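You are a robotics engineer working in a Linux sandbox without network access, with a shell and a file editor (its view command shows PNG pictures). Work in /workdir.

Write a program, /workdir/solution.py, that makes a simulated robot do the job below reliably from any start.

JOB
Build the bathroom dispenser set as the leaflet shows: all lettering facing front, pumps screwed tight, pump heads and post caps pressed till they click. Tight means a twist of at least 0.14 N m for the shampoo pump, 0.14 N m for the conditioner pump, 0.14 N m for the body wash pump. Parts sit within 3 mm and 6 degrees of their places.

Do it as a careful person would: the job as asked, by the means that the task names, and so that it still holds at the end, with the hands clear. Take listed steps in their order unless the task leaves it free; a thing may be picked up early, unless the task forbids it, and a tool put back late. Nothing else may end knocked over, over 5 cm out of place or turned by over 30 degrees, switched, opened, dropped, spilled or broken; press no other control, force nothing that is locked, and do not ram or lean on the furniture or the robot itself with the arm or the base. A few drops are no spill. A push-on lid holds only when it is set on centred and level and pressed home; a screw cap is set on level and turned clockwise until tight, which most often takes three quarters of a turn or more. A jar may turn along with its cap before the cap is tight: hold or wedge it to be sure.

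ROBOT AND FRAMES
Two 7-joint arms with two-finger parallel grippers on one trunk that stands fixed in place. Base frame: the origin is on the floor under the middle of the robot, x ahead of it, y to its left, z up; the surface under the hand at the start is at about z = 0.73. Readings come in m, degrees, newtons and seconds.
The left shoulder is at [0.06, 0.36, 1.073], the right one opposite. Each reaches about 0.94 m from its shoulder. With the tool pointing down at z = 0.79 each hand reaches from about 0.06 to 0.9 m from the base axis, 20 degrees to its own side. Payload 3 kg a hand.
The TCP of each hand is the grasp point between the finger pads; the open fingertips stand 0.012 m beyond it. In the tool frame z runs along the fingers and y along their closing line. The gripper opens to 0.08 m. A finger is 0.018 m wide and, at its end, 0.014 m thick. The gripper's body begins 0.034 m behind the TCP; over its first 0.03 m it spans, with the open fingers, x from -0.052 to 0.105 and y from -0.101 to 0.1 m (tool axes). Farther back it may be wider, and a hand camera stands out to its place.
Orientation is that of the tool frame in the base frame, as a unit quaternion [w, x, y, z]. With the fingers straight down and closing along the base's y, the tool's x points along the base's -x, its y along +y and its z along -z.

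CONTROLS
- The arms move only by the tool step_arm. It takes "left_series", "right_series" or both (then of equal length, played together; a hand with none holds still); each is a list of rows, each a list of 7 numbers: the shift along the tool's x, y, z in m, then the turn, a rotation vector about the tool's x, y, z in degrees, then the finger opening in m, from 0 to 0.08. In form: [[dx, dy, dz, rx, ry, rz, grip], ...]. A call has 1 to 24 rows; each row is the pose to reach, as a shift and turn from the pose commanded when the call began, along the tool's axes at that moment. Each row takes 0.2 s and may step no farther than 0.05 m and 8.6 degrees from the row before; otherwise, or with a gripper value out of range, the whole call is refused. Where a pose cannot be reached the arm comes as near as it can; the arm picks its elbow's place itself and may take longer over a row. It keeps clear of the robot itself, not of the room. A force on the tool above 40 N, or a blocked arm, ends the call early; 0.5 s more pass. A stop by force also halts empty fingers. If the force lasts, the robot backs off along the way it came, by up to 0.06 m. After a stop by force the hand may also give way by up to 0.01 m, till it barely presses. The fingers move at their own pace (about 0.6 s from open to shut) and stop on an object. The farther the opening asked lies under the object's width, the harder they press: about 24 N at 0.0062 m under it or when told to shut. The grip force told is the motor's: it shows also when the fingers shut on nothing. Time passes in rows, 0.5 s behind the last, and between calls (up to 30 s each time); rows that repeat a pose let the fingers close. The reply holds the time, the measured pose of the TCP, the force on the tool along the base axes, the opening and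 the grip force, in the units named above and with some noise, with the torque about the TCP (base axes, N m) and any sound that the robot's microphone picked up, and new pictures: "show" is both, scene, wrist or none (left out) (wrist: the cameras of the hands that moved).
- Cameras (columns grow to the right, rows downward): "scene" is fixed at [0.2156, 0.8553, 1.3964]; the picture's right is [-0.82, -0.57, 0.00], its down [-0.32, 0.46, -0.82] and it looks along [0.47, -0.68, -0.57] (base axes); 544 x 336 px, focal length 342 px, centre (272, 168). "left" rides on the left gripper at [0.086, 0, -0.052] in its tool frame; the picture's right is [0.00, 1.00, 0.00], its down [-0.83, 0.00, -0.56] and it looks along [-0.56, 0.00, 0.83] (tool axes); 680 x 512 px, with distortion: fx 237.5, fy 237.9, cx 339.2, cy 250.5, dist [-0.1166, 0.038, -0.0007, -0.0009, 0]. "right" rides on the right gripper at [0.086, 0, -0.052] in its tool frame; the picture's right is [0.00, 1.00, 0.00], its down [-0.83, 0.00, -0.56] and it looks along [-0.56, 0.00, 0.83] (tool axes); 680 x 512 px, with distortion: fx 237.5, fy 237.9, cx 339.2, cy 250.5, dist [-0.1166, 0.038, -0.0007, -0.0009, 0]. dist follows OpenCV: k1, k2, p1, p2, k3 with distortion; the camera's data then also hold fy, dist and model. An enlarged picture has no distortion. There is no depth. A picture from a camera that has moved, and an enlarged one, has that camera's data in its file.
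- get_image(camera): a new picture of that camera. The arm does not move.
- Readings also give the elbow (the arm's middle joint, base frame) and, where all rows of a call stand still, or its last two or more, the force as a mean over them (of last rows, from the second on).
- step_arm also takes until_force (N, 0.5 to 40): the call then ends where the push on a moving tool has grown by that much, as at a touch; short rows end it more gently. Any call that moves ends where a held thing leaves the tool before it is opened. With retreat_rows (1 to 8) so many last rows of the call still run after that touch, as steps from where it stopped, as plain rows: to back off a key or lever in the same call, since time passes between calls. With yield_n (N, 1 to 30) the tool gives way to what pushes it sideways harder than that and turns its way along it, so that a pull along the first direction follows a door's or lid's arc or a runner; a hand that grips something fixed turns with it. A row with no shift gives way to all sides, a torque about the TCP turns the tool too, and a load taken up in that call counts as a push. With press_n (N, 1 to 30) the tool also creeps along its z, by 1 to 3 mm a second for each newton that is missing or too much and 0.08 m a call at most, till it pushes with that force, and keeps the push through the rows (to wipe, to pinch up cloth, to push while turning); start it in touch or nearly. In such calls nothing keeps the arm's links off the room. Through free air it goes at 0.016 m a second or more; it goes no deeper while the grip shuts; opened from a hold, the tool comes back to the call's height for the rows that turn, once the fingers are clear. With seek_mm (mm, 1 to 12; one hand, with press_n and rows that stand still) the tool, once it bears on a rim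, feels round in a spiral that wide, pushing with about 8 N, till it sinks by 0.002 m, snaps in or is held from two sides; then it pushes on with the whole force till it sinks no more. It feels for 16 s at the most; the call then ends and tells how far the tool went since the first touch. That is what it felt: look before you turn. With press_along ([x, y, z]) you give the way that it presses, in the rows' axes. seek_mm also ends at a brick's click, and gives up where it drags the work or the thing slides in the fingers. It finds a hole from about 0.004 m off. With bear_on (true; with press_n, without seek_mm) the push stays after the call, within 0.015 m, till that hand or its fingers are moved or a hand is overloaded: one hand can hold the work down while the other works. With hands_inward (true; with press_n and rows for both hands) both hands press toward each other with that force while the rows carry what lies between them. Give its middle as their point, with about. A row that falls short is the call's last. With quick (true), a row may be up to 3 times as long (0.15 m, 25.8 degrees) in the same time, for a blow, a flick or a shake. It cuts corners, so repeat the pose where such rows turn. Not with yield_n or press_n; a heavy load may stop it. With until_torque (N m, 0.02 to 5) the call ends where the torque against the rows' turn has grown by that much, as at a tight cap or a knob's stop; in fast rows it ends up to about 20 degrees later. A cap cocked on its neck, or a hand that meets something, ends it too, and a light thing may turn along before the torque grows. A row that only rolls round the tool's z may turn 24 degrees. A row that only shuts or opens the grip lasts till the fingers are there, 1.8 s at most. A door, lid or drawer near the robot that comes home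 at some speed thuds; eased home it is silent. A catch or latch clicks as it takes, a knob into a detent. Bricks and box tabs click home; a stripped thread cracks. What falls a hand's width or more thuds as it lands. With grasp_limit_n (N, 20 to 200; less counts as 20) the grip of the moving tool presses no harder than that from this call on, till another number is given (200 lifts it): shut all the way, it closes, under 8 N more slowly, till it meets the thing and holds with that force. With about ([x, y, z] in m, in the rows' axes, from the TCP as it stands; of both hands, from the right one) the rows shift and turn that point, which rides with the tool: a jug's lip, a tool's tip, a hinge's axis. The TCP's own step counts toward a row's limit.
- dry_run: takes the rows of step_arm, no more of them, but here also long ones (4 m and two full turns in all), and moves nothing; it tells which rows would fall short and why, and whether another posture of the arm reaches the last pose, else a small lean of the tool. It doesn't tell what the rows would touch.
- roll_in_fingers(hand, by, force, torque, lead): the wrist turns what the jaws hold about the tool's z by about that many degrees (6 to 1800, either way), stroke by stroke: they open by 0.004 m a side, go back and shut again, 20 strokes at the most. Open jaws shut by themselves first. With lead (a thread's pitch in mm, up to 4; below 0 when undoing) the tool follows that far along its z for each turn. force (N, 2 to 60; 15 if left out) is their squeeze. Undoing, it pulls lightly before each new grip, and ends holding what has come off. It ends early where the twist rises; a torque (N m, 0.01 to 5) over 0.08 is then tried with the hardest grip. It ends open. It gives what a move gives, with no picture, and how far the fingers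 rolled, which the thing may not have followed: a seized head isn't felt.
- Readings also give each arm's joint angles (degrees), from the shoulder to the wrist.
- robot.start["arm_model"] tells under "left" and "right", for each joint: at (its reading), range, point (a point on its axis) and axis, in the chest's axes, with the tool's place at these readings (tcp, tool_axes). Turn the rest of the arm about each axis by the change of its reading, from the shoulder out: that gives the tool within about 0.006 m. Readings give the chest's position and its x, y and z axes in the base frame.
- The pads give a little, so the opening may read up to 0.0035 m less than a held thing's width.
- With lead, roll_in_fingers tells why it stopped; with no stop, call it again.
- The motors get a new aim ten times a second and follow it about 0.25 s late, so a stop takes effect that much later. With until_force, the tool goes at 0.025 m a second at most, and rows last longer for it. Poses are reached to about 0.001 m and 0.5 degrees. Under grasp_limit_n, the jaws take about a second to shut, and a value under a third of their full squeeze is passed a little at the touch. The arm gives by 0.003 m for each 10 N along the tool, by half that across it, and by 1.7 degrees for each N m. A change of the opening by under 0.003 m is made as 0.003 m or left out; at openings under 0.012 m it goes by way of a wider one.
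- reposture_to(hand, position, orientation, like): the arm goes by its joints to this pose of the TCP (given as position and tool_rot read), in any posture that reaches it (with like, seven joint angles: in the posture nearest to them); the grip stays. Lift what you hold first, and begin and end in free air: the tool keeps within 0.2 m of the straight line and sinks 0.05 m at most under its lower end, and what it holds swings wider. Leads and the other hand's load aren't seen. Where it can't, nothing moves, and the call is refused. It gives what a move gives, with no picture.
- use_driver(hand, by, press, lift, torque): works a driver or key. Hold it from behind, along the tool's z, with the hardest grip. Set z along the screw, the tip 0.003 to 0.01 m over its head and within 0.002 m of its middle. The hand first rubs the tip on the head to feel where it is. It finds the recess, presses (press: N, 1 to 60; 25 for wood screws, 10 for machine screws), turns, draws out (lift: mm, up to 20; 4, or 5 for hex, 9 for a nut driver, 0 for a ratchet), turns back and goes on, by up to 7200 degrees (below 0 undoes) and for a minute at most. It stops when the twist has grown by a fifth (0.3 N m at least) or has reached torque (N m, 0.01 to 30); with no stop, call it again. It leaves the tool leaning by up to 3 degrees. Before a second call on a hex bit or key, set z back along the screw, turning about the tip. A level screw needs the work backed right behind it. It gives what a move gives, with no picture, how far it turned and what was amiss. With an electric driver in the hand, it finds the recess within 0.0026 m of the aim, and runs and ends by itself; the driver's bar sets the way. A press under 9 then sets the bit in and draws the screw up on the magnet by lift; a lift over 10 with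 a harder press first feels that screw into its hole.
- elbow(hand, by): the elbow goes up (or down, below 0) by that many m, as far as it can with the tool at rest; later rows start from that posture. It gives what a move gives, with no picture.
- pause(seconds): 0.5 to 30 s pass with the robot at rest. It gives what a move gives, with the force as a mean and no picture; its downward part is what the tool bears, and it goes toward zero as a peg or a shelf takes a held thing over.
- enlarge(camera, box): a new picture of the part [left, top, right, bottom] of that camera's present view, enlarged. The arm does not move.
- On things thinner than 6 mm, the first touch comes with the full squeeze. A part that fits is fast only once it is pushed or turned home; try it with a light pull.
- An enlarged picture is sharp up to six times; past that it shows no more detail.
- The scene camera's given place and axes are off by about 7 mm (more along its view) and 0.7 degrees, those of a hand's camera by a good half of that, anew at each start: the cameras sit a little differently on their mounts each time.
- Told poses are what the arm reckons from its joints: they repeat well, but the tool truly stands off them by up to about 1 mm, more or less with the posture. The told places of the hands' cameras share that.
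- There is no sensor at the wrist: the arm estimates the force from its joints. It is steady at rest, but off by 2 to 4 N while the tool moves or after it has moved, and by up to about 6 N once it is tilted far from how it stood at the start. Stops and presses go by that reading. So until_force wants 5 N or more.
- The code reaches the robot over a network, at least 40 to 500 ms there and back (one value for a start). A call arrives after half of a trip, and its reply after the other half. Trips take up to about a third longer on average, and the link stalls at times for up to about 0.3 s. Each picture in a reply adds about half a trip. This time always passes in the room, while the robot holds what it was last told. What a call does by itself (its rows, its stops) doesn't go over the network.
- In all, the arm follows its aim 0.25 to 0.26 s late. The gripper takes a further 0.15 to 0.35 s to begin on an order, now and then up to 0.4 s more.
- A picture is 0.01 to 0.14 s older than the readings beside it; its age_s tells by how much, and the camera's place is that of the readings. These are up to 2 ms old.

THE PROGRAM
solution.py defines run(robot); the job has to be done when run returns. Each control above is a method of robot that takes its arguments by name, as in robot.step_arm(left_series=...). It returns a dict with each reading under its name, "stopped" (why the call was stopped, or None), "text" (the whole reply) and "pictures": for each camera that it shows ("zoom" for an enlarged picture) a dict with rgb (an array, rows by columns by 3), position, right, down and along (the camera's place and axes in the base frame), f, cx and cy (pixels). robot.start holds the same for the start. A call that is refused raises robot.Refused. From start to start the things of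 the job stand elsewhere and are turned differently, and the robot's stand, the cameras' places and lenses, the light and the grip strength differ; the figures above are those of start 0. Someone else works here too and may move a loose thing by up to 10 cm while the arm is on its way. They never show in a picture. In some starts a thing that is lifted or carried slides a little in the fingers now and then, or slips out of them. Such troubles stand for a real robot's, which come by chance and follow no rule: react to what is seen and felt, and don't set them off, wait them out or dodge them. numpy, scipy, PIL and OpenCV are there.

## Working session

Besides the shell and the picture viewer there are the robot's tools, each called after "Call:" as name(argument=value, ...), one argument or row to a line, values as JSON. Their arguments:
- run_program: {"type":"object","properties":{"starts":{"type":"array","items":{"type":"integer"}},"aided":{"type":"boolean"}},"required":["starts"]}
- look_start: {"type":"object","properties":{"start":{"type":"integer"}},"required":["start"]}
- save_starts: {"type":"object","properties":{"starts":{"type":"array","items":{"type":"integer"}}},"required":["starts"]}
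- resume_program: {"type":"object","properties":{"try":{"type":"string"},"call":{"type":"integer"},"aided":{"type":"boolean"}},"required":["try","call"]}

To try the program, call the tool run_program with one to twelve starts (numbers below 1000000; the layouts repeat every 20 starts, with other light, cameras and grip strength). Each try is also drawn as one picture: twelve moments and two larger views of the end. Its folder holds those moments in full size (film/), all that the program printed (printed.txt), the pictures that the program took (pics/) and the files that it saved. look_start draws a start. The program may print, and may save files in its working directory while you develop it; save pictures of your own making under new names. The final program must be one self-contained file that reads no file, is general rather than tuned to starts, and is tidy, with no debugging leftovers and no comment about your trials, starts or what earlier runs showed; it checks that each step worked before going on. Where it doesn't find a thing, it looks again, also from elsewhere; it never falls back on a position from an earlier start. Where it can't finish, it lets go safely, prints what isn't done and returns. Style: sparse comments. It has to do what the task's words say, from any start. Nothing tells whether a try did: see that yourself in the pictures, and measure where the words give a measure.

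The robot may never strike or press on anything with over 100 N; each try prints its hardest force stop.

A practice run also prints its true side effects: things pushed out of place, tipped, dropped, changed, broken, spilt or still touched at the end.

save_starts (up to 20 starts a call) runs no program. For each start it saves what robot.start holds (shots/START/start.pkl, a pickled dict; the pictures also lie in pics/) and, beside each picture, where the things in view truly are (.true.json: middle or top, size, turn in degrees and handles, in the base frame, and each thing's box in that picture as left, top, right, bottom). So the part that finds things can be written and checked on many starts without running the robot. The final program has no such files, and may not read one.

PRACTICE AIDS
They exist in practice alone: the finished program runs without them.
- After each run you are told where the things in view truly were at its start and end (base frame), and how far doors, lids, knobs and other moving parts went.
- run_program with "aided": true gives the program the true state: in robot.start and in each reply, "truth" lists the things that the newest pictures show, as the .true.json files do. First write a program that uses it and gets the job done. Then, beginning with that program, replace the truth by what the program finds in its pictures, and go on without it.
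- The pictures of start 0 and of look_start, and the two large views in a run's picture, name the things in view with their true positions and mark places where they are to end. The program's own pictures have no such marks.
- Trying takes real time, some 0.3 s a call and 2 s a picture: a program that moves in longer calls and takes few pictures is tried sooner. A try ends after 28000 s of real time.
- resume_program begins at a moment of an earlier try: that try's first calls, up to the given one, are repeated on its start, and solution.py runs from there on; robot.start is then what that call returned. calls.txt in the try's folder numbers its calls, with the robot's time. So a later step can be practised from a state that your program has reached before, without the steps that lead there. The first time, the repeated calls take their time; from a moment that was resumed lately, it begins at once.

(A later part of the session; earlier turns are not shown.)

```bash
cd /workdir/dev; cat p4_scene.py
```

```text
# ---------------------------------------------------------------- the things of the job

# Tints against the table's: log red/green, log blue/green, their tolerance, least and most log brightness.
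TABLE, DARK, LIGHT = (0, 0, 0.05, -0.8, 0.5), (0.125, -0.07, 0.06, -4, -0.25), (0.135, -0.1, 0.075, -0.5, 2)
GOLD, WOOD = (0.27, -0.65, 0.3, -2, 2), (0.36, -0.45, 0.14, -1.5, 1)
BROWN, GREEN = (0.62, -0.45, 0.24, -4, -0.3), (-0.14, -0.38, 0.13, -2, 0.3)
SILVER, GLARE = (0.125, -0.07, 0.08, -0.1, 2), (0.125, -0.07, 0.7)


@dataclasses.dataclass(eq=False)
class Grasp:
    dislike: float
    pose: np.ndarray
    width: float


def grasps(width, z, yaws=(0,), pitches=(0,), y=0.0, ahead=0.0, dislike=0.0, liked=0):
    """Tool poses in a part's frame; ahead is away from the camera's side, and a pitch above zero raises the camera."""
    return [Grasp(dislike + abs(pitch - liked) / 40, mm(0, y, z, yaw) @ mm(ahead, pitch=pitch) @ DOWN, width * MM)
            for pitch in pitches for yaw in yaws]


def flank_grasps(width, heights, pitches, out, dislike):
    """Grasps from any of four sides, this far out from the part's axis, with the camera to either end."""
    return [grasp for z in heights for way in (1, -1)
            for grasp in grasps(width, z, range(0, 360, 90), way * np.array(pitches), 0, way * out, dislike, way * pitches[0])]


def end_grasps(tips, dislike=0.0):
    """Grasps of a plate by its ends, from the front, with the fingertips at this height on it."""
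    return [Grasp(dislike + abs(pitch + 26) / 15, mm(0, 0, tips, 90, pitch) @ mm(z=12) @ DOWN, 50 * MM)
            for pitch in (-26, -23, -30, -20, -34)]


# A way to lie: length, width and heights of a level area of the thing's colour,
# the poses that it may have from under the middle of that area, and the doubt that it lies so.
Lie = collections.namedtuple('Lie', 'patch poses doubt', defaults=([np.eye(4)], 0.0))


def tumbled(pitches, gaps, rolls=(0,)):
    """Poses of a bottle that leans by these angles, its lowest edge by these gaps over the table."""
    return [mm(z=gap + 5.5 + 18.5 * np.sin(np.radians(pitch)) + 42.5 * abs(np.cos(np.radians(pitch))), pitch=pitch)
            @ mm(z=-48, yaw=roll) for pitch in pitches for gap in gaps for roll in rolls]


class Thing:
    """Lengths are in millimetres, angles in degrees; a symmetry of 0 means round."""
    lies = ()       # the ways it may lie on the table
    outline = 360   # symmetry of its outline
    symmetry = 360  # symmetry that its place allows
    draw = 10.0     # lift that takes it clear of where it is kept
    low = False     # whether it is carried just over the table
    depth = 0.0     # how far it goes into its place
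    rim = None      # the last part of that way, which is a close fit, if not all of it
    snug = 0.0      # this near to where it rests it is past the rim
    proud = 0.0     # how far over its place it rests till it is pressed or screwed
    drop = 0.0      # how far over its place it is let go
    aside = 0.0     # how far it is held aside so as not to hide the stand
    face = None     # its lettering: half width, y, lowest and highest z
    slots = ()      # where it keeps parts

    def __init__(self, name, colour, goal=None, host=None):
        self.name, self.colour, self.goal, self.host = name, colour, goal, host
        self.pose, self.rack, self.fronts, self.tries = None, None, [0], collections.Counter()
        self.seated = self.done = False

    def solid(self):
        return self.shape, self.pose

    def is_at(self, T):
        return self.pose is not None and any(
            apart(self.pose, P)[0] < 5 * MM and apart(self.pose, P)[1] < 12 for P in twins(T, self.outline))


class Stand(Thing):
    shape, lies, draw, low = STAND, [Lie((240, 100, 5))], 15.0, True
    grasps = (grasps(57.6, 32, (0, 180), (15, 22), y=16.3) + grasps(57.6, 32, (0, 180), y=16.3, ahead=24, dislike=1.0)
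              + grasps(57.6, 32, (0, 180), y=16.3, ahead=38, dislike=1.5))


class Bottle(Thing):
    shape, outline, face = BOTTLE, 90, (10, -24, 46, 78)
    draw, low, depth, snug, aside = 24.0, True, 23.0, 11.0, 70.0
    lies = [Lie((46, 46, 70, 17)), Lie((92, 44, 44), tumbled((66, 78, 90, 102), (0, 11)), 0.2),
            Lie((92, 44, 70), tumbled((54, 66, 78, 90, 102), (0, 20, 35)), 0.25),
            Lie((46, 46, 70), tumbled((0, 14, 28, 42), (0, 14, 30), (0, 45)), 0.3)]
    grasps = (grasps(23.1, 110, (0, 180)) + grasps(23.1, 110, (90, 270, 45, 135, 225, 315), dislike=0.1)
              + grasps(23.1, 112, range(0, 360, 30), (-15, 15, -30, 30))
              + flank_grasps(48, (74,), (45, 35, 55), 10, 1.4) + flank_grasps(48, (50, 74, 22), (90, 72, 108), 10, 0.0)
              + flank_grasps(23.1, (110,), (90, 72, 108, 55, 125), 2, 0.3)
              + flank_grasps(48, (50, 80, 16), (90, 72, 108, 55, 125), 20, 0.5))


class Bar(Thing):
    shape, outline, symmetry, depth, snug, drop, aside = BAR, 180, 180, 25.5, 12.0, 4.0, 110.0
    lies = [Lie((240, 40, 17), [mm(z=12)]), Lie((240, 40, 5), doubt=0.05)]
    grasps = grasps(40, 7) + grasps(40, 9, pitches=(-15, 15)) + grasps(40, 13.3, dislike=0.5)


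class Cap(Thing):
    shape, lies, outline, symmetry, depth, snug, proud = CAP, [Lie((16, 16, 5))], 0, 0, 11.5, 5.0, 1.5
    grasps = grasps(18, 16) + grasps(18, 17, (0, 10), (-10, 10, -20, 20, -30, 35), dislike=0.3)


class Pump(Thing):
    shape, outline, symmetry, draw, depth, rim, snug, proud = PUMP, 0, 0, 100.0, 97.0, 13.0, 3.5, 6.0
    grasps = grasps(31, 15)


class Head(Thing):
    shape, lies, depth, snug, proud = HEAD, [Lie((22, 22, 17))], 10.5, 2.0, 6.5
    grasps = (grasps(24, 17, (90,)) + grasps(24, 17, (62, 118, 270, 242, 298), dislike=0.15)
              + grasps(47.8, 17, (0, 180), (0, -20, 20), y=-11.9, dislike=0.5)
              + grasps(24, 18, (90, 270, 62, 118, 242, 298), (-10, 10, -20, 20, -30, 35), dislike=0.3))


class Plate(Thing):
    shape, outline, draw, low, depth, snug, face = PLATE, 180, 25.0, True, 7.3, 3.6, (18, -2, 12, 24)
    grasps = end_grasps(15) + end_grasps(21, 0.6)


class MiddlePlate(Plate):
    """The fingers do not fit between its neighbours, so it is held by its very top and let go early."""
    grasps, drop = end_grasps(24.4), 4.3


class PumpRack(Thing):
    shape, lies, outline = PUMP_RACK, [Lie((190, 44, 5, 96))], 180
    slots = [mm(58.3 * k, 0, 100) for k in (-1, 0, 1)]
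    tops = np.array([(11 * np.cos(a), 11 * np.sin(a), 16) for a in np.arange(0, 6.2, 0.2)]) * MM


class PlateRack(Thing):
    shape, lies, outline = PLATE_RACK, [Lie((230, 34, 5))], 180
    slots = [mm(82 * k, 0, 4) for k in (-1, 0, 1)]
    tops = np.array([(x, 0, 27.5) for x in range(-20, 21, 2)]) * MM


class BarRest(Thing):
    shape = BAR_REST


def turns(period, step):
    return np.arange(0, period, step) if period else [0]


def twins(T, symmetry):
    """The poses that are the same as T to a thing of this symmetry."""
    return [T @ mm(yaw=a) for a in range(0, 360, symmetry or 20)]


# ---------------------------------------------------------------- finding them

def tint(rgb):
    log = np.log(rgb + 6.0)
    return np.stack([log[..., 0] - log[..., 1], log[..., 2] - log[..., 1], log.mean(-1)], -1)


def tints(view, P):
    rgb = sample(view.tone, view.project(P))
    return np.where(rgb.min(-1, keepdims=True) > 242, GLARE, tint(rgb) - view.lens.table)


def is_colour(t, colour):
    a, b, tolerance, low, high = colour
    return (np.hypot(t[..., 0] - a, t[..., 1] - b) < tolerance) & (t[..., 2] > low) & (t[..., 2] < high)


def table_tint(views, level):
    """The tint of the table, the bluest large surface ahead of the robot."""
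    P = np.array([(x, y, level) for x in np.arange(0.45, 0.85, 0.01) for y in np.arange(-0.4, 0.4, 0.01)])
    t = np.concatenate([tint(sample(v.tone, v.project(P[v.shows(P)]))) for v in views])
    blue = t[:, 1] - t[:, 0]
    return np.median(t[np.abs(blue - np.percentile(blue, 85)) < 0.05], 0)


def nearest(views, point, count=3):
    showing = [view for view in views if view.shows(point[None], 25)[0]]
    return sorted(showing, key=lambda view: np.linalg.norm(view.eye() - point))[:count]


def face_points(face, T):
    half, y, low, high = face
    return apply(T, np.array([[(x, y, z) for x in np.arange(-half, half + 1)] for z in np.arange(low, high + 1)]) * MM)


def faces(eye, face, T, others):
    """How squarely the face shows from eye; 0 where it is hidden."""
    P = face_points(face, T)[::4, ::4].reshape(-1, 3)
    if any(shape.hides(apply(inv(O), P), apply(inv(O), eye)).any() for shape, O in others):
        return 0.0
    return max(0.0, unit(eye - P.mean(0)) @ -T[:3, 1])


def lettering(view, face, T):
    """Contrast of fine detail on the face."""
    tone = np.log(sample(view.tone, view.project(face_points(face, T))).mean(-1) + 14)
    return (ndimage.gaussian_filter(tone, 0.8) - ndimage.gaussian_filter(tone, 2.5))[3:-3, 3:-3].std()


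def overhang(view, place):
    """How far (mm) the top of the plate at this place stands to the rear, at the end where that is most.
    None if nothing there stands out from the dark stand."""
    ys, found = np.arange(-9, 11, 0.1), []
    for end in (-1, 1):
        P = np.array([[(end * x, y, 28) for x in range(13, 22)] for y in ys]) * MM
        t = tint(sample(view.tone, view.project(apply(place, P))).mean(1))
        t -= np.median(t[-15:], 0)
        contrast = np.linalg.norm(np.c_[t[:, :2], np.maximum(t[:, 2], 0) / 2], axis=1)
        level = np.percentile(contrast, 85)
        if level < 0.25:
            return None
        found.append(ys[contrast > 0.6 * level].max() - 2)
    return max(found, key=abs)


class Plan:
    """The table from above, cell by cell, as the survey pictures show it."""
    CELL, CORNER, SIZE = 3 * MM, np.array([0.22, -0.75]), (300, 510)

    def __init__(self, views, level):
        self.views, self.level, self._layers, self.known = views, level, {}, []
        self.cells = np.stack(np.meshgrid(*map(np.arange, self.SIZE), indexing='ij'), -1) * self.CELL + self.CORNER
        self.unexplained = [np.ones(v.size[::-1], np.uint8) for v in views]
        self.open = np.ones(self.SIZE, bool)

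    def inside(self, T, length, width):
        Q = (self.cells - T[:2, 3]) @ rot(EZ * np.radians(yaw_of(T)))[:2, :2]
        return (np.abs(Q) < np.array([length, width]) * MM / 2).all(-1)

    def explain(self, shape, T):
        """Leaves the pixels of a known thing out of later searches."""
        self.known.append((shape, T))
        for view, mask in zip(self.views, self.unexplained):
            for hull in shape.hulls:
                P = apply(T, hull + 2.5 * MM * np.sign(hull - hull.mean(0)))
                if apply(inv(view.pose()), P)[:, 2].min() > 0.02:
                    cv2.fillConvexPoly(mask, cv2.convexHull(np.int32(view.project(P).round())), 0)

    def share(self, height, colour, other=False, anywhere=False):
        """For each cell, the share of the views that show the colour (or any other) at this height over it."""
        if height not in self._layers:
            P = np.c_[self.cells.reshape(-1, 2), np.full(np.prod(self.SIZE), self.level + height * MM)]
            seen = [(v, np.int32(np.nonzero(v.shows(P, hand=False))[0])) for v in self.views]
            self._layers[height] = [(i, np.int16(v.project(P[i]).round()), np.float32(tints(v, P[i]))) for v, i in seen]
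        votes, count = np.zeros((2, np.prod(self.SIZE)), np.float32)
        for (i, uv, t), mask in zip(self._layers[height], self.unexplained):
            free = mask[uv[:, 1], uv[:, 0]] | anywhere
            votes[i] += free * (is_colour(t, colour) != other)
            count[i] += free
        return (votes / np.maximum(count, 1.2)).reshape(self.SIZE)

    def peaks(self, image, template, radius, yaws, keep):
        """Where template(x, y) fits the image best: (score, x, y, yaw)."""
        ticks = np.arange(-int(radius * MM / self.CELL), int(radius * MM / self.CELL) + 1) * self.CELL / MM
        u, v = np.meshgrid(ticks, ticks, indexing='ij')
        scores = []
        for a in np.radians(yaws):
            kernel = np.float32(template(u * np.cos(a) + v * np.sin(a), v * np.cos(a) - u * np.sin(a)))
            scores.append(cv2.filter2D(np.float32(image), -1, kernel / kernel[kernel > 0].sum()))
        best, turn = np.max(scores, 0), np.argmax(scores, 0)
        found = []
        while len(found) < keep and best.max() > 0.25:
            i = np.unravel_index(best.argmax(), best.shape)
            found.append((best[i], *(self.cells[i] / MM), yaws[turn[i]]))
            best[np.linalg.norm(self.cells - self.cells[i], axis=-1) < 1.5 * radius * MM] = 0
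        return found

    def find_table(self):
        """The middle of the table's top and its size."""
        blobs, _ = ndimage.label(ndimage.binary_opening(self.share(0, TABLE) > 0.2, iterations=3))
        top = self.cells[blobs == 1 + np.bincount(blobs.ravel())[1:].argmax()]
        middle, size, angle = cv2.minAreaRect((top / MM).astype(np.float32))
        return mm(*middle, self.level / MM, wrap(angle, 90)), np.array(size if abs(wrap(angle, 180)) < 45 else size[::-1])

    def find_leaflet(self):
        """The foot of the leaflet, by the piece of the table that it covers, or None."""
        def template(x, y):
            inner, outer = (abs(x) < 210) & (y > 0) & (y < 130), (abs(x) < 235) & (y > -25) & (y < 130)
            return inner - 1.5 * (outer & ~inner)

        covered = (self.share(0, TABLE) <= 0.2) & self.open
        for score, x, y, yaw in self.peaks(covered, template, 270, np.arange(-110, -69), 1):
            if score > 0.6:
                return mm(x, y, self.level / MM, yaw)
        return None

    def settle(self, shape, poses, span, fallen):
        """The best fit near the poses, level unless the thing has fallen, and the share of its outline that shows."""
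        views = nearest(self.views, apply(poses[0], shape.bounds[0]), 3 + fallen)
        if not views:
            return None, -1.0
        if not fallen:
            T = search(shape, poses, views, span, 2, self.known)[0][1]
            return fit(shape, T, views, reach=(3, 2, 1.5), others=self.known)
        return max((fit(shape, T, views, (1, 1, 0.01, 0.3, 0.3, 1), (7, 5, 4, 3, 3, 2, 1.5), self.known)
                    for _, T in search(shape, poses, views[:3], 2 * span, 4, self.known, 6)), key=lambda pair: pair[1])

    def find(self, thing):
        """The thing's pose by its colour and outline, or None."""
        best = (1.0, None)
        for (length, width, *heights), postures, doubt in thing.lies:
            long, fallen = length > width, len(postures) > 1
            image = self.open * self.share(heights[0], thing.colour, anywhere=fallen)
            for height in heights:
                image *= self.share(height, TABLE, True, fallen) ** 2

            def template(x, y):
                return (np.maximum(abs(x / length), abs(y / width)) if long else np.hypot(x, y) / length) < 0.5

            for score, x, y, yaw in self.peaks(image, template, 0.6 * length, turns(180 * long, 4), 2 if fallen else 7):
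                period, swing = 360 if fallen else thing.outline, 2 if length > 100 else 5
                yaws = [yaw + a + d * swing for a in turns(period, 180) for d in range(-3, 4)] if long else turns(period, 20 if fallen else 9)
                if score - doubt + 0.9 > best[0]:
                    poses = [mm(x, y, self.level / MM, a) @ P for a in yaws for P in postures]
                    T, share = self.settle(thing.shape, poses, 6 + length / 16, fallen)
                    note('cand', thing, T, score, share, doubt)
                    best = max(best, (score + share - doubt, T), key=lambda pair: pair[0])
        return best[1]

    def find_in(self, rack):
        """Poses and tints of what stands in a rack's slots, fronts taken to face the robot."""
        T = min(twins(rack.pose, 180), key=lambda T: -T[0, 1])
        poses = [T @ slot for slot in rack.slots]
        return [(P, np.median(np.concatenate([tints(v, apply(P, rack.tops)) for v in nearest(self.views, P[:3, 3])]), 0))
                for P in poses]
```

```bash
cd /workdir/dev; cat p5_bench.py
```

```text
# ---------------------------------------------------------------- the bench: what is where, and how to get there

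CLOSE = (2, 1.5, 1, 0.7, 0.5)


class Bench:
    ROOM = 20 * MM

    def __init__(self, robot):
        self.robot, self.level = robot, 0.73
        self.arms = [Arm(robot, 'right'), Arm(robot, 'left')]
        self.stand = Stand('stand', DARK)
        names, xs = ('shampoo', 'conditioner', 'body wash'), (-PITCH, 0, PITCH)
        self.bottles = [Bottle(f'{n} bottle', c, mm(x, POCKET_Y, SEAT))
                        for n, c, x in zip(names, (BROWN, GREEN, LIGHT), xs)]
        self.bar = Bar('lock bar', LIGHT, mm(0, POCKET_Y, POST_TOP))
        self.caps = [Cap(f'{n} post cap', DARK, mm(x, POCKET_Y, CAP_SEAT))
                     for n, x in (('left', -POST_X), ('right', POST_X))]
        self.pumps = [Pump(f'{n} pump', c, mm(x, POCKET_Y, PUMP_SEAT), host)
                      for n, c, x, host in zip(names, (GOLD, DARK, SILVER), xs, self.bottles)]
        self.heads = [Head(f'{n} pump head', c, mm(x, POCKET_Y, HEAD_SEAT), host)
                      for n, c, x, host in zip(names, (GOLD, DARK, SILVER), xs, self.pumps)]
        self.plates = [kind(f'{n} name plate', c, mm(x, SLOT_Y, SEAT))
                       for kind, n, c, x in zip((Plate, MiddlePlate, Plate), names, (BROWN, GREEN, LIGHT), xs)]
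        self.pump_rack, self.plate_rack = PumpRack('pump rack', WOOD), PlateRack('plate rack', WOOD)
        self.bar_rest = BarRest('rest', WOOD)
        self.parts = [*self.bottles, self.bar, *self.caps, *self.pumps, *self.heads, *self.plates[::2], self.plates[1]]
        self.things = [self.pump_rack, self.stand, *self.bottles, self.plate_rack, self.bar, *self.heads, *self.caps,
                       *self.pumps, *self.plates, self.bar_rest]
        self.table = self.table_size = self.leaflet = None
        self.fixtures, self.views, self.surveys, self.stale = [], [], 0, True

    # ---- room

    def solids(self, *but):
        held = [arm.load for arm in self.arms]
        return self.fixtures + [t.solid() for t in self.things if t.pose is not None and t not in (*but, *held)]

    def gaps(self, balls, T, solids, most=ROOM):
        return np.array([shape.gap(balls, inv(O) @ T, most) for shape, O in solids])

    def is_free(self, arm, T, gap):
        return arm.slack(T) > 0 and self.gaps(arm.balls(), T, self.solids()).min() > gap

    def on_table(self, P, margin):
        return (np.abs(apply(inv(self.table), P))[..., :2] < self.table_size * MM / 2 - margin).all()

    def move_stand(self, T):
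        """Notes a new pose of the stand and of what is on it."""
        for part in self.parts:
            if part.seated:
                part.pose = T @ inv(self.stand.pose) @ part.pose
        self.stand.pose = T

    def ceiling(self):
        """A height over all loose things, wherever they may have been moved."""
        tops = [apply(T, shape.corners())[:, 2].max() for shape, T in self.solids()[len(self.fixtures):]]
        return max([self.level + 0.14] + tops) + 0.012

    def route(self, arm, start, goal, balls, solids, floor, care=0.7):
        """The lowest way from start to goal that keeps clear and crosses above floor, as poses to pass, or None.
        The last three are its way down from that height. Near the ends it keeps the share care of their clearance."""
        ends = [(care * self.gaps(balls, T, solids, 0.03) - 1.5 * MM, T[:2, 3]) for T in (start, goal)]
        widening = 0.2 * care * (np.arange(len(solids)) > 0)

        def clear(T):
            needs = [gaps + widening * np.linalg.norm(T[:2, 3] - place) for gaps, place in ends]
            return (self.gaps(balls, T, solids) >= np.minimum(np.minimum(*needs), 0.75 * self.ROOM)).all()

        def above_floor(T):
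            return raised(T, max(0, floor - apply(T, balls[:, :3])[:, 2].min()))

        for lift, out in itertools.product(np.arange(0, 0.3, 0.02), (0, 0.08)):
            a, d = start @ frame(-EZ * out), goal @ frame(-EZ * out)
            b, c = (raised(T, max(above_floor(a)[2, 3], above_floor(d)[2, 3]) + lift - T[2, 3]) for T in (a, d))
            middle, across = (b + c)[:3, 3] / 2, unit(np.cross(EZ, (c - b)[:3, 3]))
            pivots = [c[:3, 3], b[:3, 3], middle - 0.05 * EX] if apart(b, c)[1] > 20 else []
            if arm.load and not floor and not out:
                pivots += [p for p in middle + np.outer((0.09, -0.09, 0.18, -0.18), across) if self.on_table(p, 0.07)]
            for turn in [[]] + [[frame(p, b[:3, :3]), frame(p, c[:3, :3])] for p in pivots]:
                vias = [arm.within_reach(T) for T in (a, b, *turn, c, above_floor(d), d)] + [goal]
                path = [T for p, q in zip([start] + vias, vias) for T in arm.line(p, q, 0.02, eased=False)]
                if all(arm.slack(T) > 0 for T in turn) and all(clear(T) for T in path[::-4] + path):
                    return vias
        return None

    def move(self, arm, goal, low=False):
        """Goes to goal over the top of all loose things, or low between them, and feels its way down."""
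        floor, step = (0.0, 0.025) if low else (self.ceiling(), 0.045)
        routes = (self.route(arm, arm.aim, goal, arm.balls(), self.solids(), floor, care) for care in (0.7, 0.35, 0.1))
        vias = next(filter(None, routes), None)
        if vias is None:
            raise Trouble(f'no clear way for the {arm.side} arm')
        if vias[-3][2, 3] - goal[2, 3] < 0.01:
            return arm.go(*vias, step=step)
        arm.go(*vias[:-2], step=step)
        if arm.feel(*vias[-2:], step=0.012, force=10):
            raise Trouble(f'the {arm.side} hand met something on its way down')

    def clearing(self, arm, T):
        """A pose over T where the arm has room to change its posture."""
        lift = self.ceiling() + 0.07 - apply(T, arm.balls()[:, :3])[:, 2].min()
        return arm.within_reach(raised(T, max(lift, 0)), 0.3)

    def come_out(self, arm):
        """Brings an elbow that has swung aside back; leaves a cramped place away from the shoulder first."""
        if arm.swung(90 if arm.load else 50) and not (arm.load and arm.load.low and not arm.elbow_out):
            outward = arm.within_reach(raised(arm.aim, 0.02), 0.32)
            if arm.elbow_out and self.is_free(arm, outward, 0.008):
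                self.move(arm, outward, low=True)
            self.move(arm, self.clearing(arm, arm.aim))
            arm.unwind()

    def park(self, arm):
        if not arm.parked():
            self.come_out(arm)
            self.move(arm, arm.home)
            arm.unwind()

    def travel(self, arm, goal, low=False, then=None):
        """Parks the other arm and goes to goal, with the elbow swung out if the pose that comes then needs it."""
        self.park(next(other for other in self.arms if other is not arm))
        self.come_out(arm)
        if then is not None and arm.cramped(then):
            self.move(arm, self.clearing(arm, goal))
            arm.reposture(arm.aim, ELBOW_OUT)
        self.move(arm, goal, low)

    def viewpoints(self, arm, point, distance, off):
        """Free poses from which the hand's camera sees the point."""
        poses = [arm.within_reach(arm.facing(point, distance, yaw, 0, off)) for yaw in range(0, 360, 15)]
        return [T for T in poses if arm.would_see(T, point) and self.is_free(arm, T, 0.75 * self.ROOM)]

    # ---- surveying

    def survey(self):
        """Pictures of the table from each hand, from other places than the last time."""
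        stops = (500, 450), (720, 420), (720, 140), (500, 110), (420, 290)
        dx, dy, yaw = ((0, 0, 0), (-40, 50, 20), (-20, -50, -20))[self.surveys % 3]
        self.views, self.surveys = [], self.surveys + 1
        for arm in self.arms:
            arm.opening = 0.08
            for x, y in stops:
                self.travel(arm, arm.within_reach(mm(x + dx, arm.sign * (y + dy), 1090, arm.sign * yaw) @ DOWN))
                arm.unwind()
                self.views.append(arm.look(box=[120, 0, 560, 330]))
            if arm.fingers is None:
                arm.lens.table = table_tint(self.views[-len(stops):], self.level)
                arm.sight_fingers()

    def look_round(self):
        """Surveys the table, up to three times while something is missing, and notes where each thing is."""
        for _ in range(3):
            self.survey()
            if all(arm.calibrated for arm in self.arms):
                self.find_stand()
            else:
                self.take_stock([self.pump_rack, self.stand])
                if self.stand.pose is None:
                    raise Trouble('the stand was not found')
                for arm in self.arms[::-1]:
                    self.calibrate(arm)
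            self.take_stock([t for t in self.things if t.lies and not t.seated and t is not self.stand])
            if all(t.pose is not None for t in self.things if t.lies):
                break
        self.stale = False

    def find_stand(self):
        """Finds the stand, with what is on it, in the survey pictures."""
        whole, T = Shape(3).include(STAND, ZERO), self.stand.pose
        for part in self.parts:
            if part.seated:
                whole.include(part.shape, part.goal[:3, 3])
        if T is None:
            T = self.plan([]).find(self.stand)
            if T is None:
                raise Trouble('the stand was not found')
        views, best = nearest(self.views, T[:3, 3], 4), (T, 0.0)
        for span, turns_tried, step in ((8, (-4, -2, 0, 2, 4), 2), (115, range(-60, 61, 4), 4)):
            guesses = [T @ mm(yaw=a + back) for a in turns_tried for back in (0, 180)[:1 + (self.stand.pose is None)]]
            fits = [fit(whole, G, views, reach=(4, 3, 2, 1.5)) for _, G in search(whole, guesses, views, span, step, keep=3)]
            best = max(best, *fits, key=lambda pair: pair[1])
            note('found', self.stand, *best)
            if best[1] > 0.75:
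                break
        if best[1] < 0.55:
            if not any(part.seated for part in self.parts):
                self.stand.pose = None
            raise Trouble('the stand was not found')
        self.move_stand(best[0])

    def plan(self, sought):
        """The plan of the table's open part, less the things that are not sought."""
        plan = Plan(self.views, self.level)
        if self.table is None:
            self.table, self.table_size = plan.find_table()
        plan.open = plan.inside(self.table @ mm(-35), *(self.table_size - (76, 6)))
        if self.leaflet is None:
            self.leaflet = plan.find_leaflet()
        if self.leaflet is not None:
            plan.open &= ~plan.inside(self.leaflet @ mm(0, 150), 432, 308)
        self.furnish()
        for solid in self.solids(*sought)[1:]:
            plan.explain(*solid)
        return plan

    def take_stock(self, things):
        """Finds these things in the survey pictures."""
        plan, moved = self.plan(things), []
        for thing in things:
            T = plan.find(thing)
            if T is not None and not thing.is_at(T):
                note('found', thing, T)
                moved += [thing, *self.note_move(plan, thing, T)]
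            for item in (thing, *self.kept_in(thing)):
                if item.pose is not None:
                    plan.explain(*item.solid())
        for thing in moved:
            if thing.face:
                thing.fronts = list(range(0, 360, thing.outline))
                for view in self.views:
                    self.read_faces(thing, view)

    def furnish(self):
        """The table's top, which runs on into its neighbours, the wall behind it and the leaflet."""
        length, width = self.table_size
        self.table[2, 3] = self.level
        self.fixtures = [(Shape(1000).box(0, 0, -40, 0, length, 3 * width), self.table),
                         (Shape(1000).box(length / 2 + 50, 0, 0, 900, 100, 3 * width), self.table)]
        if self.leaflet is not None:
            self.fixtures.append((LEAFLET, self.leaflet @ LEAFLET_LEAN))

    def kept_in(self, rack):
        return [part for part in self.parts if part.rack is rack and part.pose is not None]

    def note_move(self, plan, thing, T):
        """Notes the thing's pose and that of what comes with it. Returns the parts that are new."""
        old, thing.pose = thing.pose, T
        if thing is self.bar and self.bar_rest.pose is None:
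            self.bar_rest.pose = raised(T, self.level - T[2, 3])
        if not thing.slots:
            return []
        if old is not None:
            thing.pose = min(twins(T, 180), key=lambda P: apart(P, old)[1])
            for part in self.kept_in(thing):
                part.pose = thing.pose @ inv(old) @ part.pose
            return []
        found, pumps = plan.find_in(thing), thing is self.pump_rack
        first = found.pop(np.argmax([t[0] - t[1] if pumps else t[0] for _, t in found]))
        found.sort(key=lambda pair: pair[1][2 if pumps else 0])
        for part, (P, _) in zip(self.pumps if pumps else self.plates, [first] + found):
            part.pose, part.rack = P, thing
        return self.kept_in(thing)

    def calibrate(self, arm):
        """Works out how the hand's camera sits, from its fingers and three sides of the stand."""
        middle = apply(self.stand.pose, 0.03 * EZ)
        poses = self.viewpoints(arm, middle, 0.27, 15)
        views = []
        for roll in (-45, 45, 120):
            self.travel(arm, min(poses, key=lambda T: abs(arm.roll(T) - arm.sign * roll)))
            arm.unwind()
            views.append(arm.look(apply(self.stand.pose, STAND.corners(0.005))))
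        T = search(STAND, [self.stand.pose @ mm(yaw=a + d) for a in (0, 180) for d in (-2, 0, 2)], views, 8, 2)[0][1]
        sight = Sight(STAND, T, views, (1, 1, 0.003, 0, 0, 1))
        refine([arm.fingers, sight], (4, 4, 3, 3, 2, 2, 1.5, 1, 0.7), arm.lens)
        sight.views = views + [v for v in self.views if v.lens is arm.lens]
        refine([arm.fingers, sight], (2, 1.5, 1.2, 0.8, 0.6, 0.5), arm.lens)
        note(f'calibrated {arm.side}', self.stand, sight.pose, sight.share, np.round(arm.lens.error * 1000, 1))
        if sight.share < 0.4:
            raise Trouble('the stand does not look as expected')
        self.stand.pose, self.level, arm.calibrated = sight.pose, sight.pose[2, 3], True

    # ---- looking closely

    def sight(self, arm, thing, spread, spans, enough, least):
        """The thing's pose in a close picture, sought ever wider till enough of its outline shows, and the picture."""
        others, best = self.solids(thing)[1:], (None, 0.0, None)
        if arm.load:
            others.append((arm.load.shape, arm.pose @ arm.held))
        spread = np.array(spread) * (1, 1, 1, 1, 1, bool(thing.outline))
        for span in spans:
            T, view = thing.pose, arm.look(apply(thing.pose, thing.shape.corners((span + 2) * MM)))
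            if span:
                step = min(3, 0.17 / thing.shape.bounds[1][0])
                count = round((7 + span / 4) / step) if thing.outline else 0
                guesses = [spun(T, k * step) for k in range(-count, count + 1)]
                T = search(thing.shape, guesses, [view], span, 1 + span / 40, others)[0][1]
            T, share = fit(thing.shape, T, [view], spread, CLOSE, others)
            note('sight', thing, T, share)
            if share > best[1] + 0.03:
                best = T, share, view
            if best[1] > enough:
                break
        if best[1] < least:
            raise Trouble(f'the {thing.name} is not where it was')
        return best[::2]

    def locate(self, arm, thing):
        """Looks whether the thing is where it was, and notes its exact pose. Returns the picture."""
        thing.pose, view = self.sight(arm, thing, (1, 1, 4e-4, 0, 0, 1), (8, 24), 0.68, 0.42)
        return view

    def read_faces(self, thing, view):
        """Rules out blank faces as the thing's front; once one is left, turns the pose to it."""
        others = self.solids(thing)[1:]
        for yaw in list(thing.fronts):
            T = thing.pose @ mm(yaw=yaw)
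            quality = faces(view.eye(), thing.face, T, others) * view.scale(T[:3, 3])
            if len(thing.fronts) > 1 and quality > 330 and view.shows(face_points(thing.face, T).reshape(-1, 3)).all():
                contrast = lettering(view, thing.face, T)
                note('face', thing, T, contrast, quality)
                if contrast > 0.035:
                    thing.fronts = [yaw]
                elif contrast < 0.018:
                    thing.fronts.remove(yaw)
        if len(thing.fronts) == 1:
            thing.pose, thing.fronts = thing.pose @ mm(yaw=thing.fronts[0]), [0]

    def find_front(self, thing):
        """Looks round the thing till its lettered face is known."""
        been = []
        while len(thing.fronts) > 1:
            middle, others = apply(thing.pose, EZ * MM * np.mean(thing.face[2:])), self.solids(thing)[1:]

            def worth(option):
                arm, T = option
                seen = [faces(arm.eye(T), thing.face, thing.pose @ mm(yaw=yaw), others) for yaw in thing.fronts]
                return np.minimum(seen, 0.35).sum() - abs(arm.roll(T)) / 1e4 - apart(arm.aim, T)[0] / 20

            options = [(arm, T) for arm in self.arms for distance in (0.2, 0.28)
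                       for T in self.viewpoints(arm, middle, distance, -10) if all(apart(T, B)[1] > 20 for B in been)]
            if not options or len(been) > 4:
                raise Trouble(f'the lettering of the {thing.name} was not seen')
            arm, T = max(options, key=worth)
            been.append(T)
            arm.opening = 0.08
            self.travel(arm, T)
            self.read_faces(thing, self.locate(arm, thing))
```

```bash
cd /workdir/dev; cat p6_plan.py
```

```text
# ---------------------------------------------------------------- planning

OPEN_TO_TAKE, OPEN_TO_LEAVE = 12 * MM, 8 * MM
Way = collections.namedtuple('Way', 'cost arm grasp start goal')


class Planner(Bench):
    def awkwardness(self, arm, part, T, grasp, lift, play, solids):
        """How near taking or leaving the part at T comes to a limit or a solid; infinite if it can't be done."""
        tool = T @ grasp.pose
        lifted = raised(tool, lift * MM)
        slack = min(arm.slack(tool), arm.slack(lifted))
        if slack < 0:
            return np.inf
        hand, gaps, hover = hand_skin(round(grasp.width + play, 3)), np.inf, arm.hover(tool)
        solids = [solid for solid in solids if not (part.drop and solid[0] is part.shape)] + [(part.shape, T)]
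        for P in (tool, (tool + hover) / 2, hover, lifted):
            gaps = np.minimum(gaps, self.gaps(hand, P, solids, 5 * MM))
            if gaps.min() < 0.3 * MM:
                return np.inf
        return (np.maximum(1 - gaps / (4 * MM), 0) ** 2).sum() + 1.5 * max(1 - slack, 0) ** 2 + arm.cramped(tool)

    def easiest(self, arm, part, T, grasp, lift, play, solids):
        """The least awkward of the poses that are the same as T to the part, with its awkwardness."""
        best, facing = (np.inf, T), 0.0 if part.symmetry else wrap(yaw_of(self.stand.pose) + 90)
        for P in sorted(twins(T, part.symmetry), key=lambda P: abs(wrap(closing_yaw(P @ grasp.pose) - facing))):
            best = min(best, (self.awkwardness(arm, part, P, grasp, lift, play, solids), P), key=lambda pair: pair[0])
            if best[0] < 0.1:
                break
        return best

    def choose(self, part, start, goal, solids=None, enough=0.0, takes=None):
        """The best way to bring the part from start to goal with one grasp; takes keeps what is known of start."""
        solids, takes = solids or self.solids(part), {} if takes is None else takes
        best = Way(np.inf, None, None, start, goal)
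        arms = sorted(self.arms, key=lambda arm: arm.stretch(start @ DOWN))
        for grasp, arm in itertools.product(part.grasps, arms):
            dislike = grasp.dislike + 0.4 * part.tries[arm, grasp]
            if dislike + 0.05 < best.cost > enough and any(arm.slack(P @ grasp.pose) > 0 for P in twins(goal, part.symmetry)):
                if (arm, grasp) not in takes:
                    takes[arm, grasp] = self.easiest(arm, part, start, grasp, part.draw, OPEN_TO_TAKE, solids)
                take, P = takes[arm, grasp]
                if dislike + take + 0.05 < best.cost:
                    leave, Q = self.easiest(arm, part, goal, grasp, part.depth + 12, OPEN_TO_LEAVE, solids)
                    best = min(best, Way(dislike + take + leave, arm, grasp, P, Q), key=lambda way: way.cost)
        return best

    def small_parts(self, but):
        """The loose parts that may be set aside for the sake of this one."""
        parts = self.caps + self.heads + (self.bottles if self.fallen(but) else [])
        return [t for t in parts if t is not but and t.pose is not None and not t.seated and not self.fallen(t)]

    def in_the_way(self, part):
        """The small parts to be set aside so that the hand gets at this one."""
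        cost, small = self.choose(part, part.pose, part.pose, enough=2).cost, self.small_parts(part)
        way = self.choose(part, part.pose, part.pose, self.solids(part, *small), enough=0.5)
        if way.cost + 2.5 >= cost:
            return []
        alone, *beside = [self.awkwardness(way.arm, part, way.start, way.grasp, part.draw, OPEN_TO_TAKE, solids)
                          for solids in [[]] + [[t.solid()] for t in small]]
        return [t for t, awkward in zip(small, beside) if awkward > alone + 0.3]

    def place_of(self, part, stand=None):
        """Where the part is to be let go."""
        T = (self.stand.pose if stand is None else stand) @ part.goal
        if part.host and part.host.seated:
            T[:2, 3] = part.host.pose[:2, 3]
        return raised(T, part.drop * MM)

    def rehearse(self, stand):
        """How awkward the whole job would be with the stand at this pose."""
        poses = {thing: thing.pose for thing in self.things if thing.pose is not None} | {self.stand: stand}
        total = 0.0
        for part in self.parts:
            goal = self.place_of(part, stand)
            start = poses.pop(part, goal)
            solids = self.fixtures + [(thing.shape, T) for thing, T in poses.items()]
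            cost = np.inf
            for T in twins(start, part.outline) if part.face else [start]:
                if cost > 0.7:
                    cost = min(cost, self.choose(part, T, goal, solids, enough=0.7).cost)
            if cost > 2 and part.lies:
                solids = self.fixtures + [(thing.shape, T) for thing, T in poses.items() if thing not in self.small_parts(part)]
                cost = min(cost, 2 + sum(self.choose(part, T, T, solids, enough=0.7).cost for T in (start, goal)))
            total, poses[part] = total + np.clip(cost - 0.7, 0, 10), stand @ part.goal
        return total

    def free_spots(self, thing, poses, margin):
        """How far the thing's footprint would be from all else at each pose; zero off the table."""
        others = [t for t in self.things if t is not thing and t.pose is not None]
        P = np.concatenate([apply(t.pose, t.shape.balls[:, :3]) for t in others])
        radii = np.concatenate([t.shape.balls[:, 3] for t in others])
        if self.leaflet is not None:
            foot = apply(self.leaflet, np.arange(-0.21, 0.211, 0.01)[:, None] * EX)
            P, radii = np.concatenate([P, foot]), np.concatenate([radii, np.full(len(foot), 0.01)])
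        middle, half = thing.shape.bounds
        room = []
        for T in poses:
            beyond = np.maximum(np.abs(apply(inv(T), P) - middle) - half, 0)[:, :2]
            room.append(self.on_table(apply(T, thing.shape.corners()), margin) * (np.linalg.norm(beyond, axis=1) - radii).min())
        return np.array(room)

    def carrying_cost(self, T):
        """How awkward it is to bring the stand to T, and how high it has to be lifted for that."""
        way = self.choose(self.stand, self.stand.pose, T, enough=0.8)
        if way.arm is None:
            return np.inf
        start, goal = (raised(P @ way.grasp.pose, self.stand.draw * MM) for P in (way.start, way.goal))
        balls = loaded_hand(way.grasp.width, STAND, inv(way.grasp.pose))
        vias = self.route(way.arm, start, goal, balls, self.solids(self.stand), 0.0)
        return np.inf if vias is None else way.cost + (max(P[2, 3] for P in vias) - start[2, 3]) * (30 + abs(way.grasp.pose[0, 3]) * 1e4)

    def spot_for_stand(self):
        """The cost of the best pose in which the stand faces the robot and both hands can work on it, and that pose."""
        here = self.stand.pose
        poses = [here] + [mm(x, y, self.level / MM, yaw) for x in range(440, 701, 20) for y in range(-160, 161, 20)
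                          for yaw in range(-150, -29, 10)]
        room = self.free_spots(self.stand, poses, 0.02)
        costs = np.array([(wrap(yaw_of(T) + 90) / 50) ** 2 + ((T[0, 3] - 0.52) / 0.13) ** 2 + (T[1, 3] / 0.15) ** 2
                          + 2 * apart(T, here)[0] for T in poses]) + 3 * np.maximum(1 - room / 0.05, 0) ** 2
        costs[1:][room[1:] < 0.012] = np.inf
        costs[0] -= 1.0
        best, tried = (np.inf, here), []
        for k in np.argsort(costs):
            T = poses[k]
            if costs[k] + 0.5 >= best[0] or len(tried) > (11 if best[0] < 10 else 24):
                break
            if all(apart(T, O)[0] > 0.035 or apart(T, O)[1] > 15 for O in tried):
                tried.append(T)
                cost = costs[k] + (self.carrying_cost(T) if k else 0.0)
                if cost + 0.3 < best[0]:
                    total = self.rehearse(T)
                    note('spot', self.stand, T, costs[k], room[k], cost - costs[k], total)
                    best = min(best, (cost + total, T), key=lambda pair: pair[0])
        return best

    def bottles_in_the_way(self):
        """The bottles to be set aside so that the stand can be turned, and the stand's spot."""
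        poses = {bottle: bottle.pose for bottle in self.bottles if bottle.pose is not None}
        cost, spot = self.spot_for_stand()
        near = sorted(poses, key=lambda bottle: apart(bottle.pose, self.stand.pose)[0])
        aside = []
        for count, bottle in enumerate(near, 1):
            if cost < 4 or apart(bottle.pose, self.stand.pose)[0] > 0.25:
                break
            bottle.pose = None
            without = self.spot_for_stand()
            if without[0] + 1.5 * (count - len(aside)) < cost:
                (cost, spot), aside = without, near[:count]
        for bottle, T in poses.items():
            bottle.pose = T
        return aside, spot

    def spots_between(self, part, goal, wished, away_from=()):
        """Free places on the table from which a hand gets to the part and to goal; the handiest and roomiest first."""
        def reached(A, B):
            return any(max(arm.stretch(A), arm.stretch(B)) < reach for arm in self.arms)

        def tool_at(T):
            return frame(apply(T, part.grasps[0].pose[:3, 3])) @ DOWN

        start, end = tool_at(part.pose), tool_at(goal)
        reach = max(0.69, *(min(arm.stretch(T) for arm in self.arms) + 0.001 for T in (start, end)))
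        spots = [mm(x, y, self.level / MM) for x in range(400, 781, 20) for y in range(-420, 481, 30)]
        spots = [T for T in spots if reached(start, tool_at(T)) and reached(tool_at(T), end)
                 and all(apart(T, O)[0] > 0.21 for O in away_from)]
        room = self.free_spots(part, spots, 0.03)
        costs = [apart(T, part.pose)[0] + 2 * max(T[0, 3] - 0.62, 0) + 8 * max(wished - r, 0) for T, r in zip(spots, room)]
        return [spots[k] for k in np.argsort(costs) if room[k] > 0.02][:15]

    def best_stop(self, part, spots, onward, posture=np.eye(4)):
        """The cost of the best pose at one of the spots, and that pose; onward gives the poses that may follow it."""
        solids, takes, best = self.solids(part), {}, (np.inf, None)
        plain = self.choose(part, part.pose, part.pose, solids, 0.3, takes).cost
        for spot in spots:
            if best[0] <= 1.5 + plain / 2 + self.fallen(part):
                break
            for yaw in turns(part.symmetry, 30):
                T = spot @ mm(yaw=yaw) @ posture
                if self.gaps(part.shape.balls, T, solids[1:]).min() < 0.01 or not self.on_table(apply(T, part.shape.corners()), 0.02):
                    continue
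                cost = self.choose(part, part.pose, T, solids, 0.3, takes).cost
                if cost + 0.1 < best[0]:
                    known = {}
                    cost += min(self.choose(part, T, goal, solids, 0.3, known).cost for goal in onward(spot @ mm(yaw=yaw)))
                    best = min(best, (cost, T), key=lambda pair: pair[0])
        return best

    def stopover(self, part, goal, away_from=()):
        """A free pose on the table by which the part can get to goal."""
        T = self.best_stop(part, self.spots_between(part, goal, 0.06, away_from), lambda _: [goal])[1]
        if T is None:
            raise Trouble(f'no way was found to bring the {part.name} to its place')
        return T

    def fallen(self, part):
        if part not in self.bottles or part.seated or part.pose is None:
            return False
        return tilt_of(part.pose) > 5 or part.pose[2, 3] > self.level + 4 * MM

    def righting(self, bottle):
        """Where to stand a fallen bottle up, or where to lay it first so that this can be done."""
        goal = self.place_of(bottle)
        spots = self.spots_between(bottle, goal, 0.12)
        cost, T = self.best_stop(bottle, spots, lambda _: [goal])
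        if cost > 2.5:
            lying = max(twins(tumbled([90], [0])[0], 90), key=lambda P: P[2, :3] @ bottle.pose[2, :3])
            detour, P = self.best_stop(bottle, spots, lambda T: twins(T, 90), lying)
            T = P if detour + 0.7 < cost else T
        if T is None:
            raise Trouble(f'no way was found to stand the {bottle.name} up')
        return T
```

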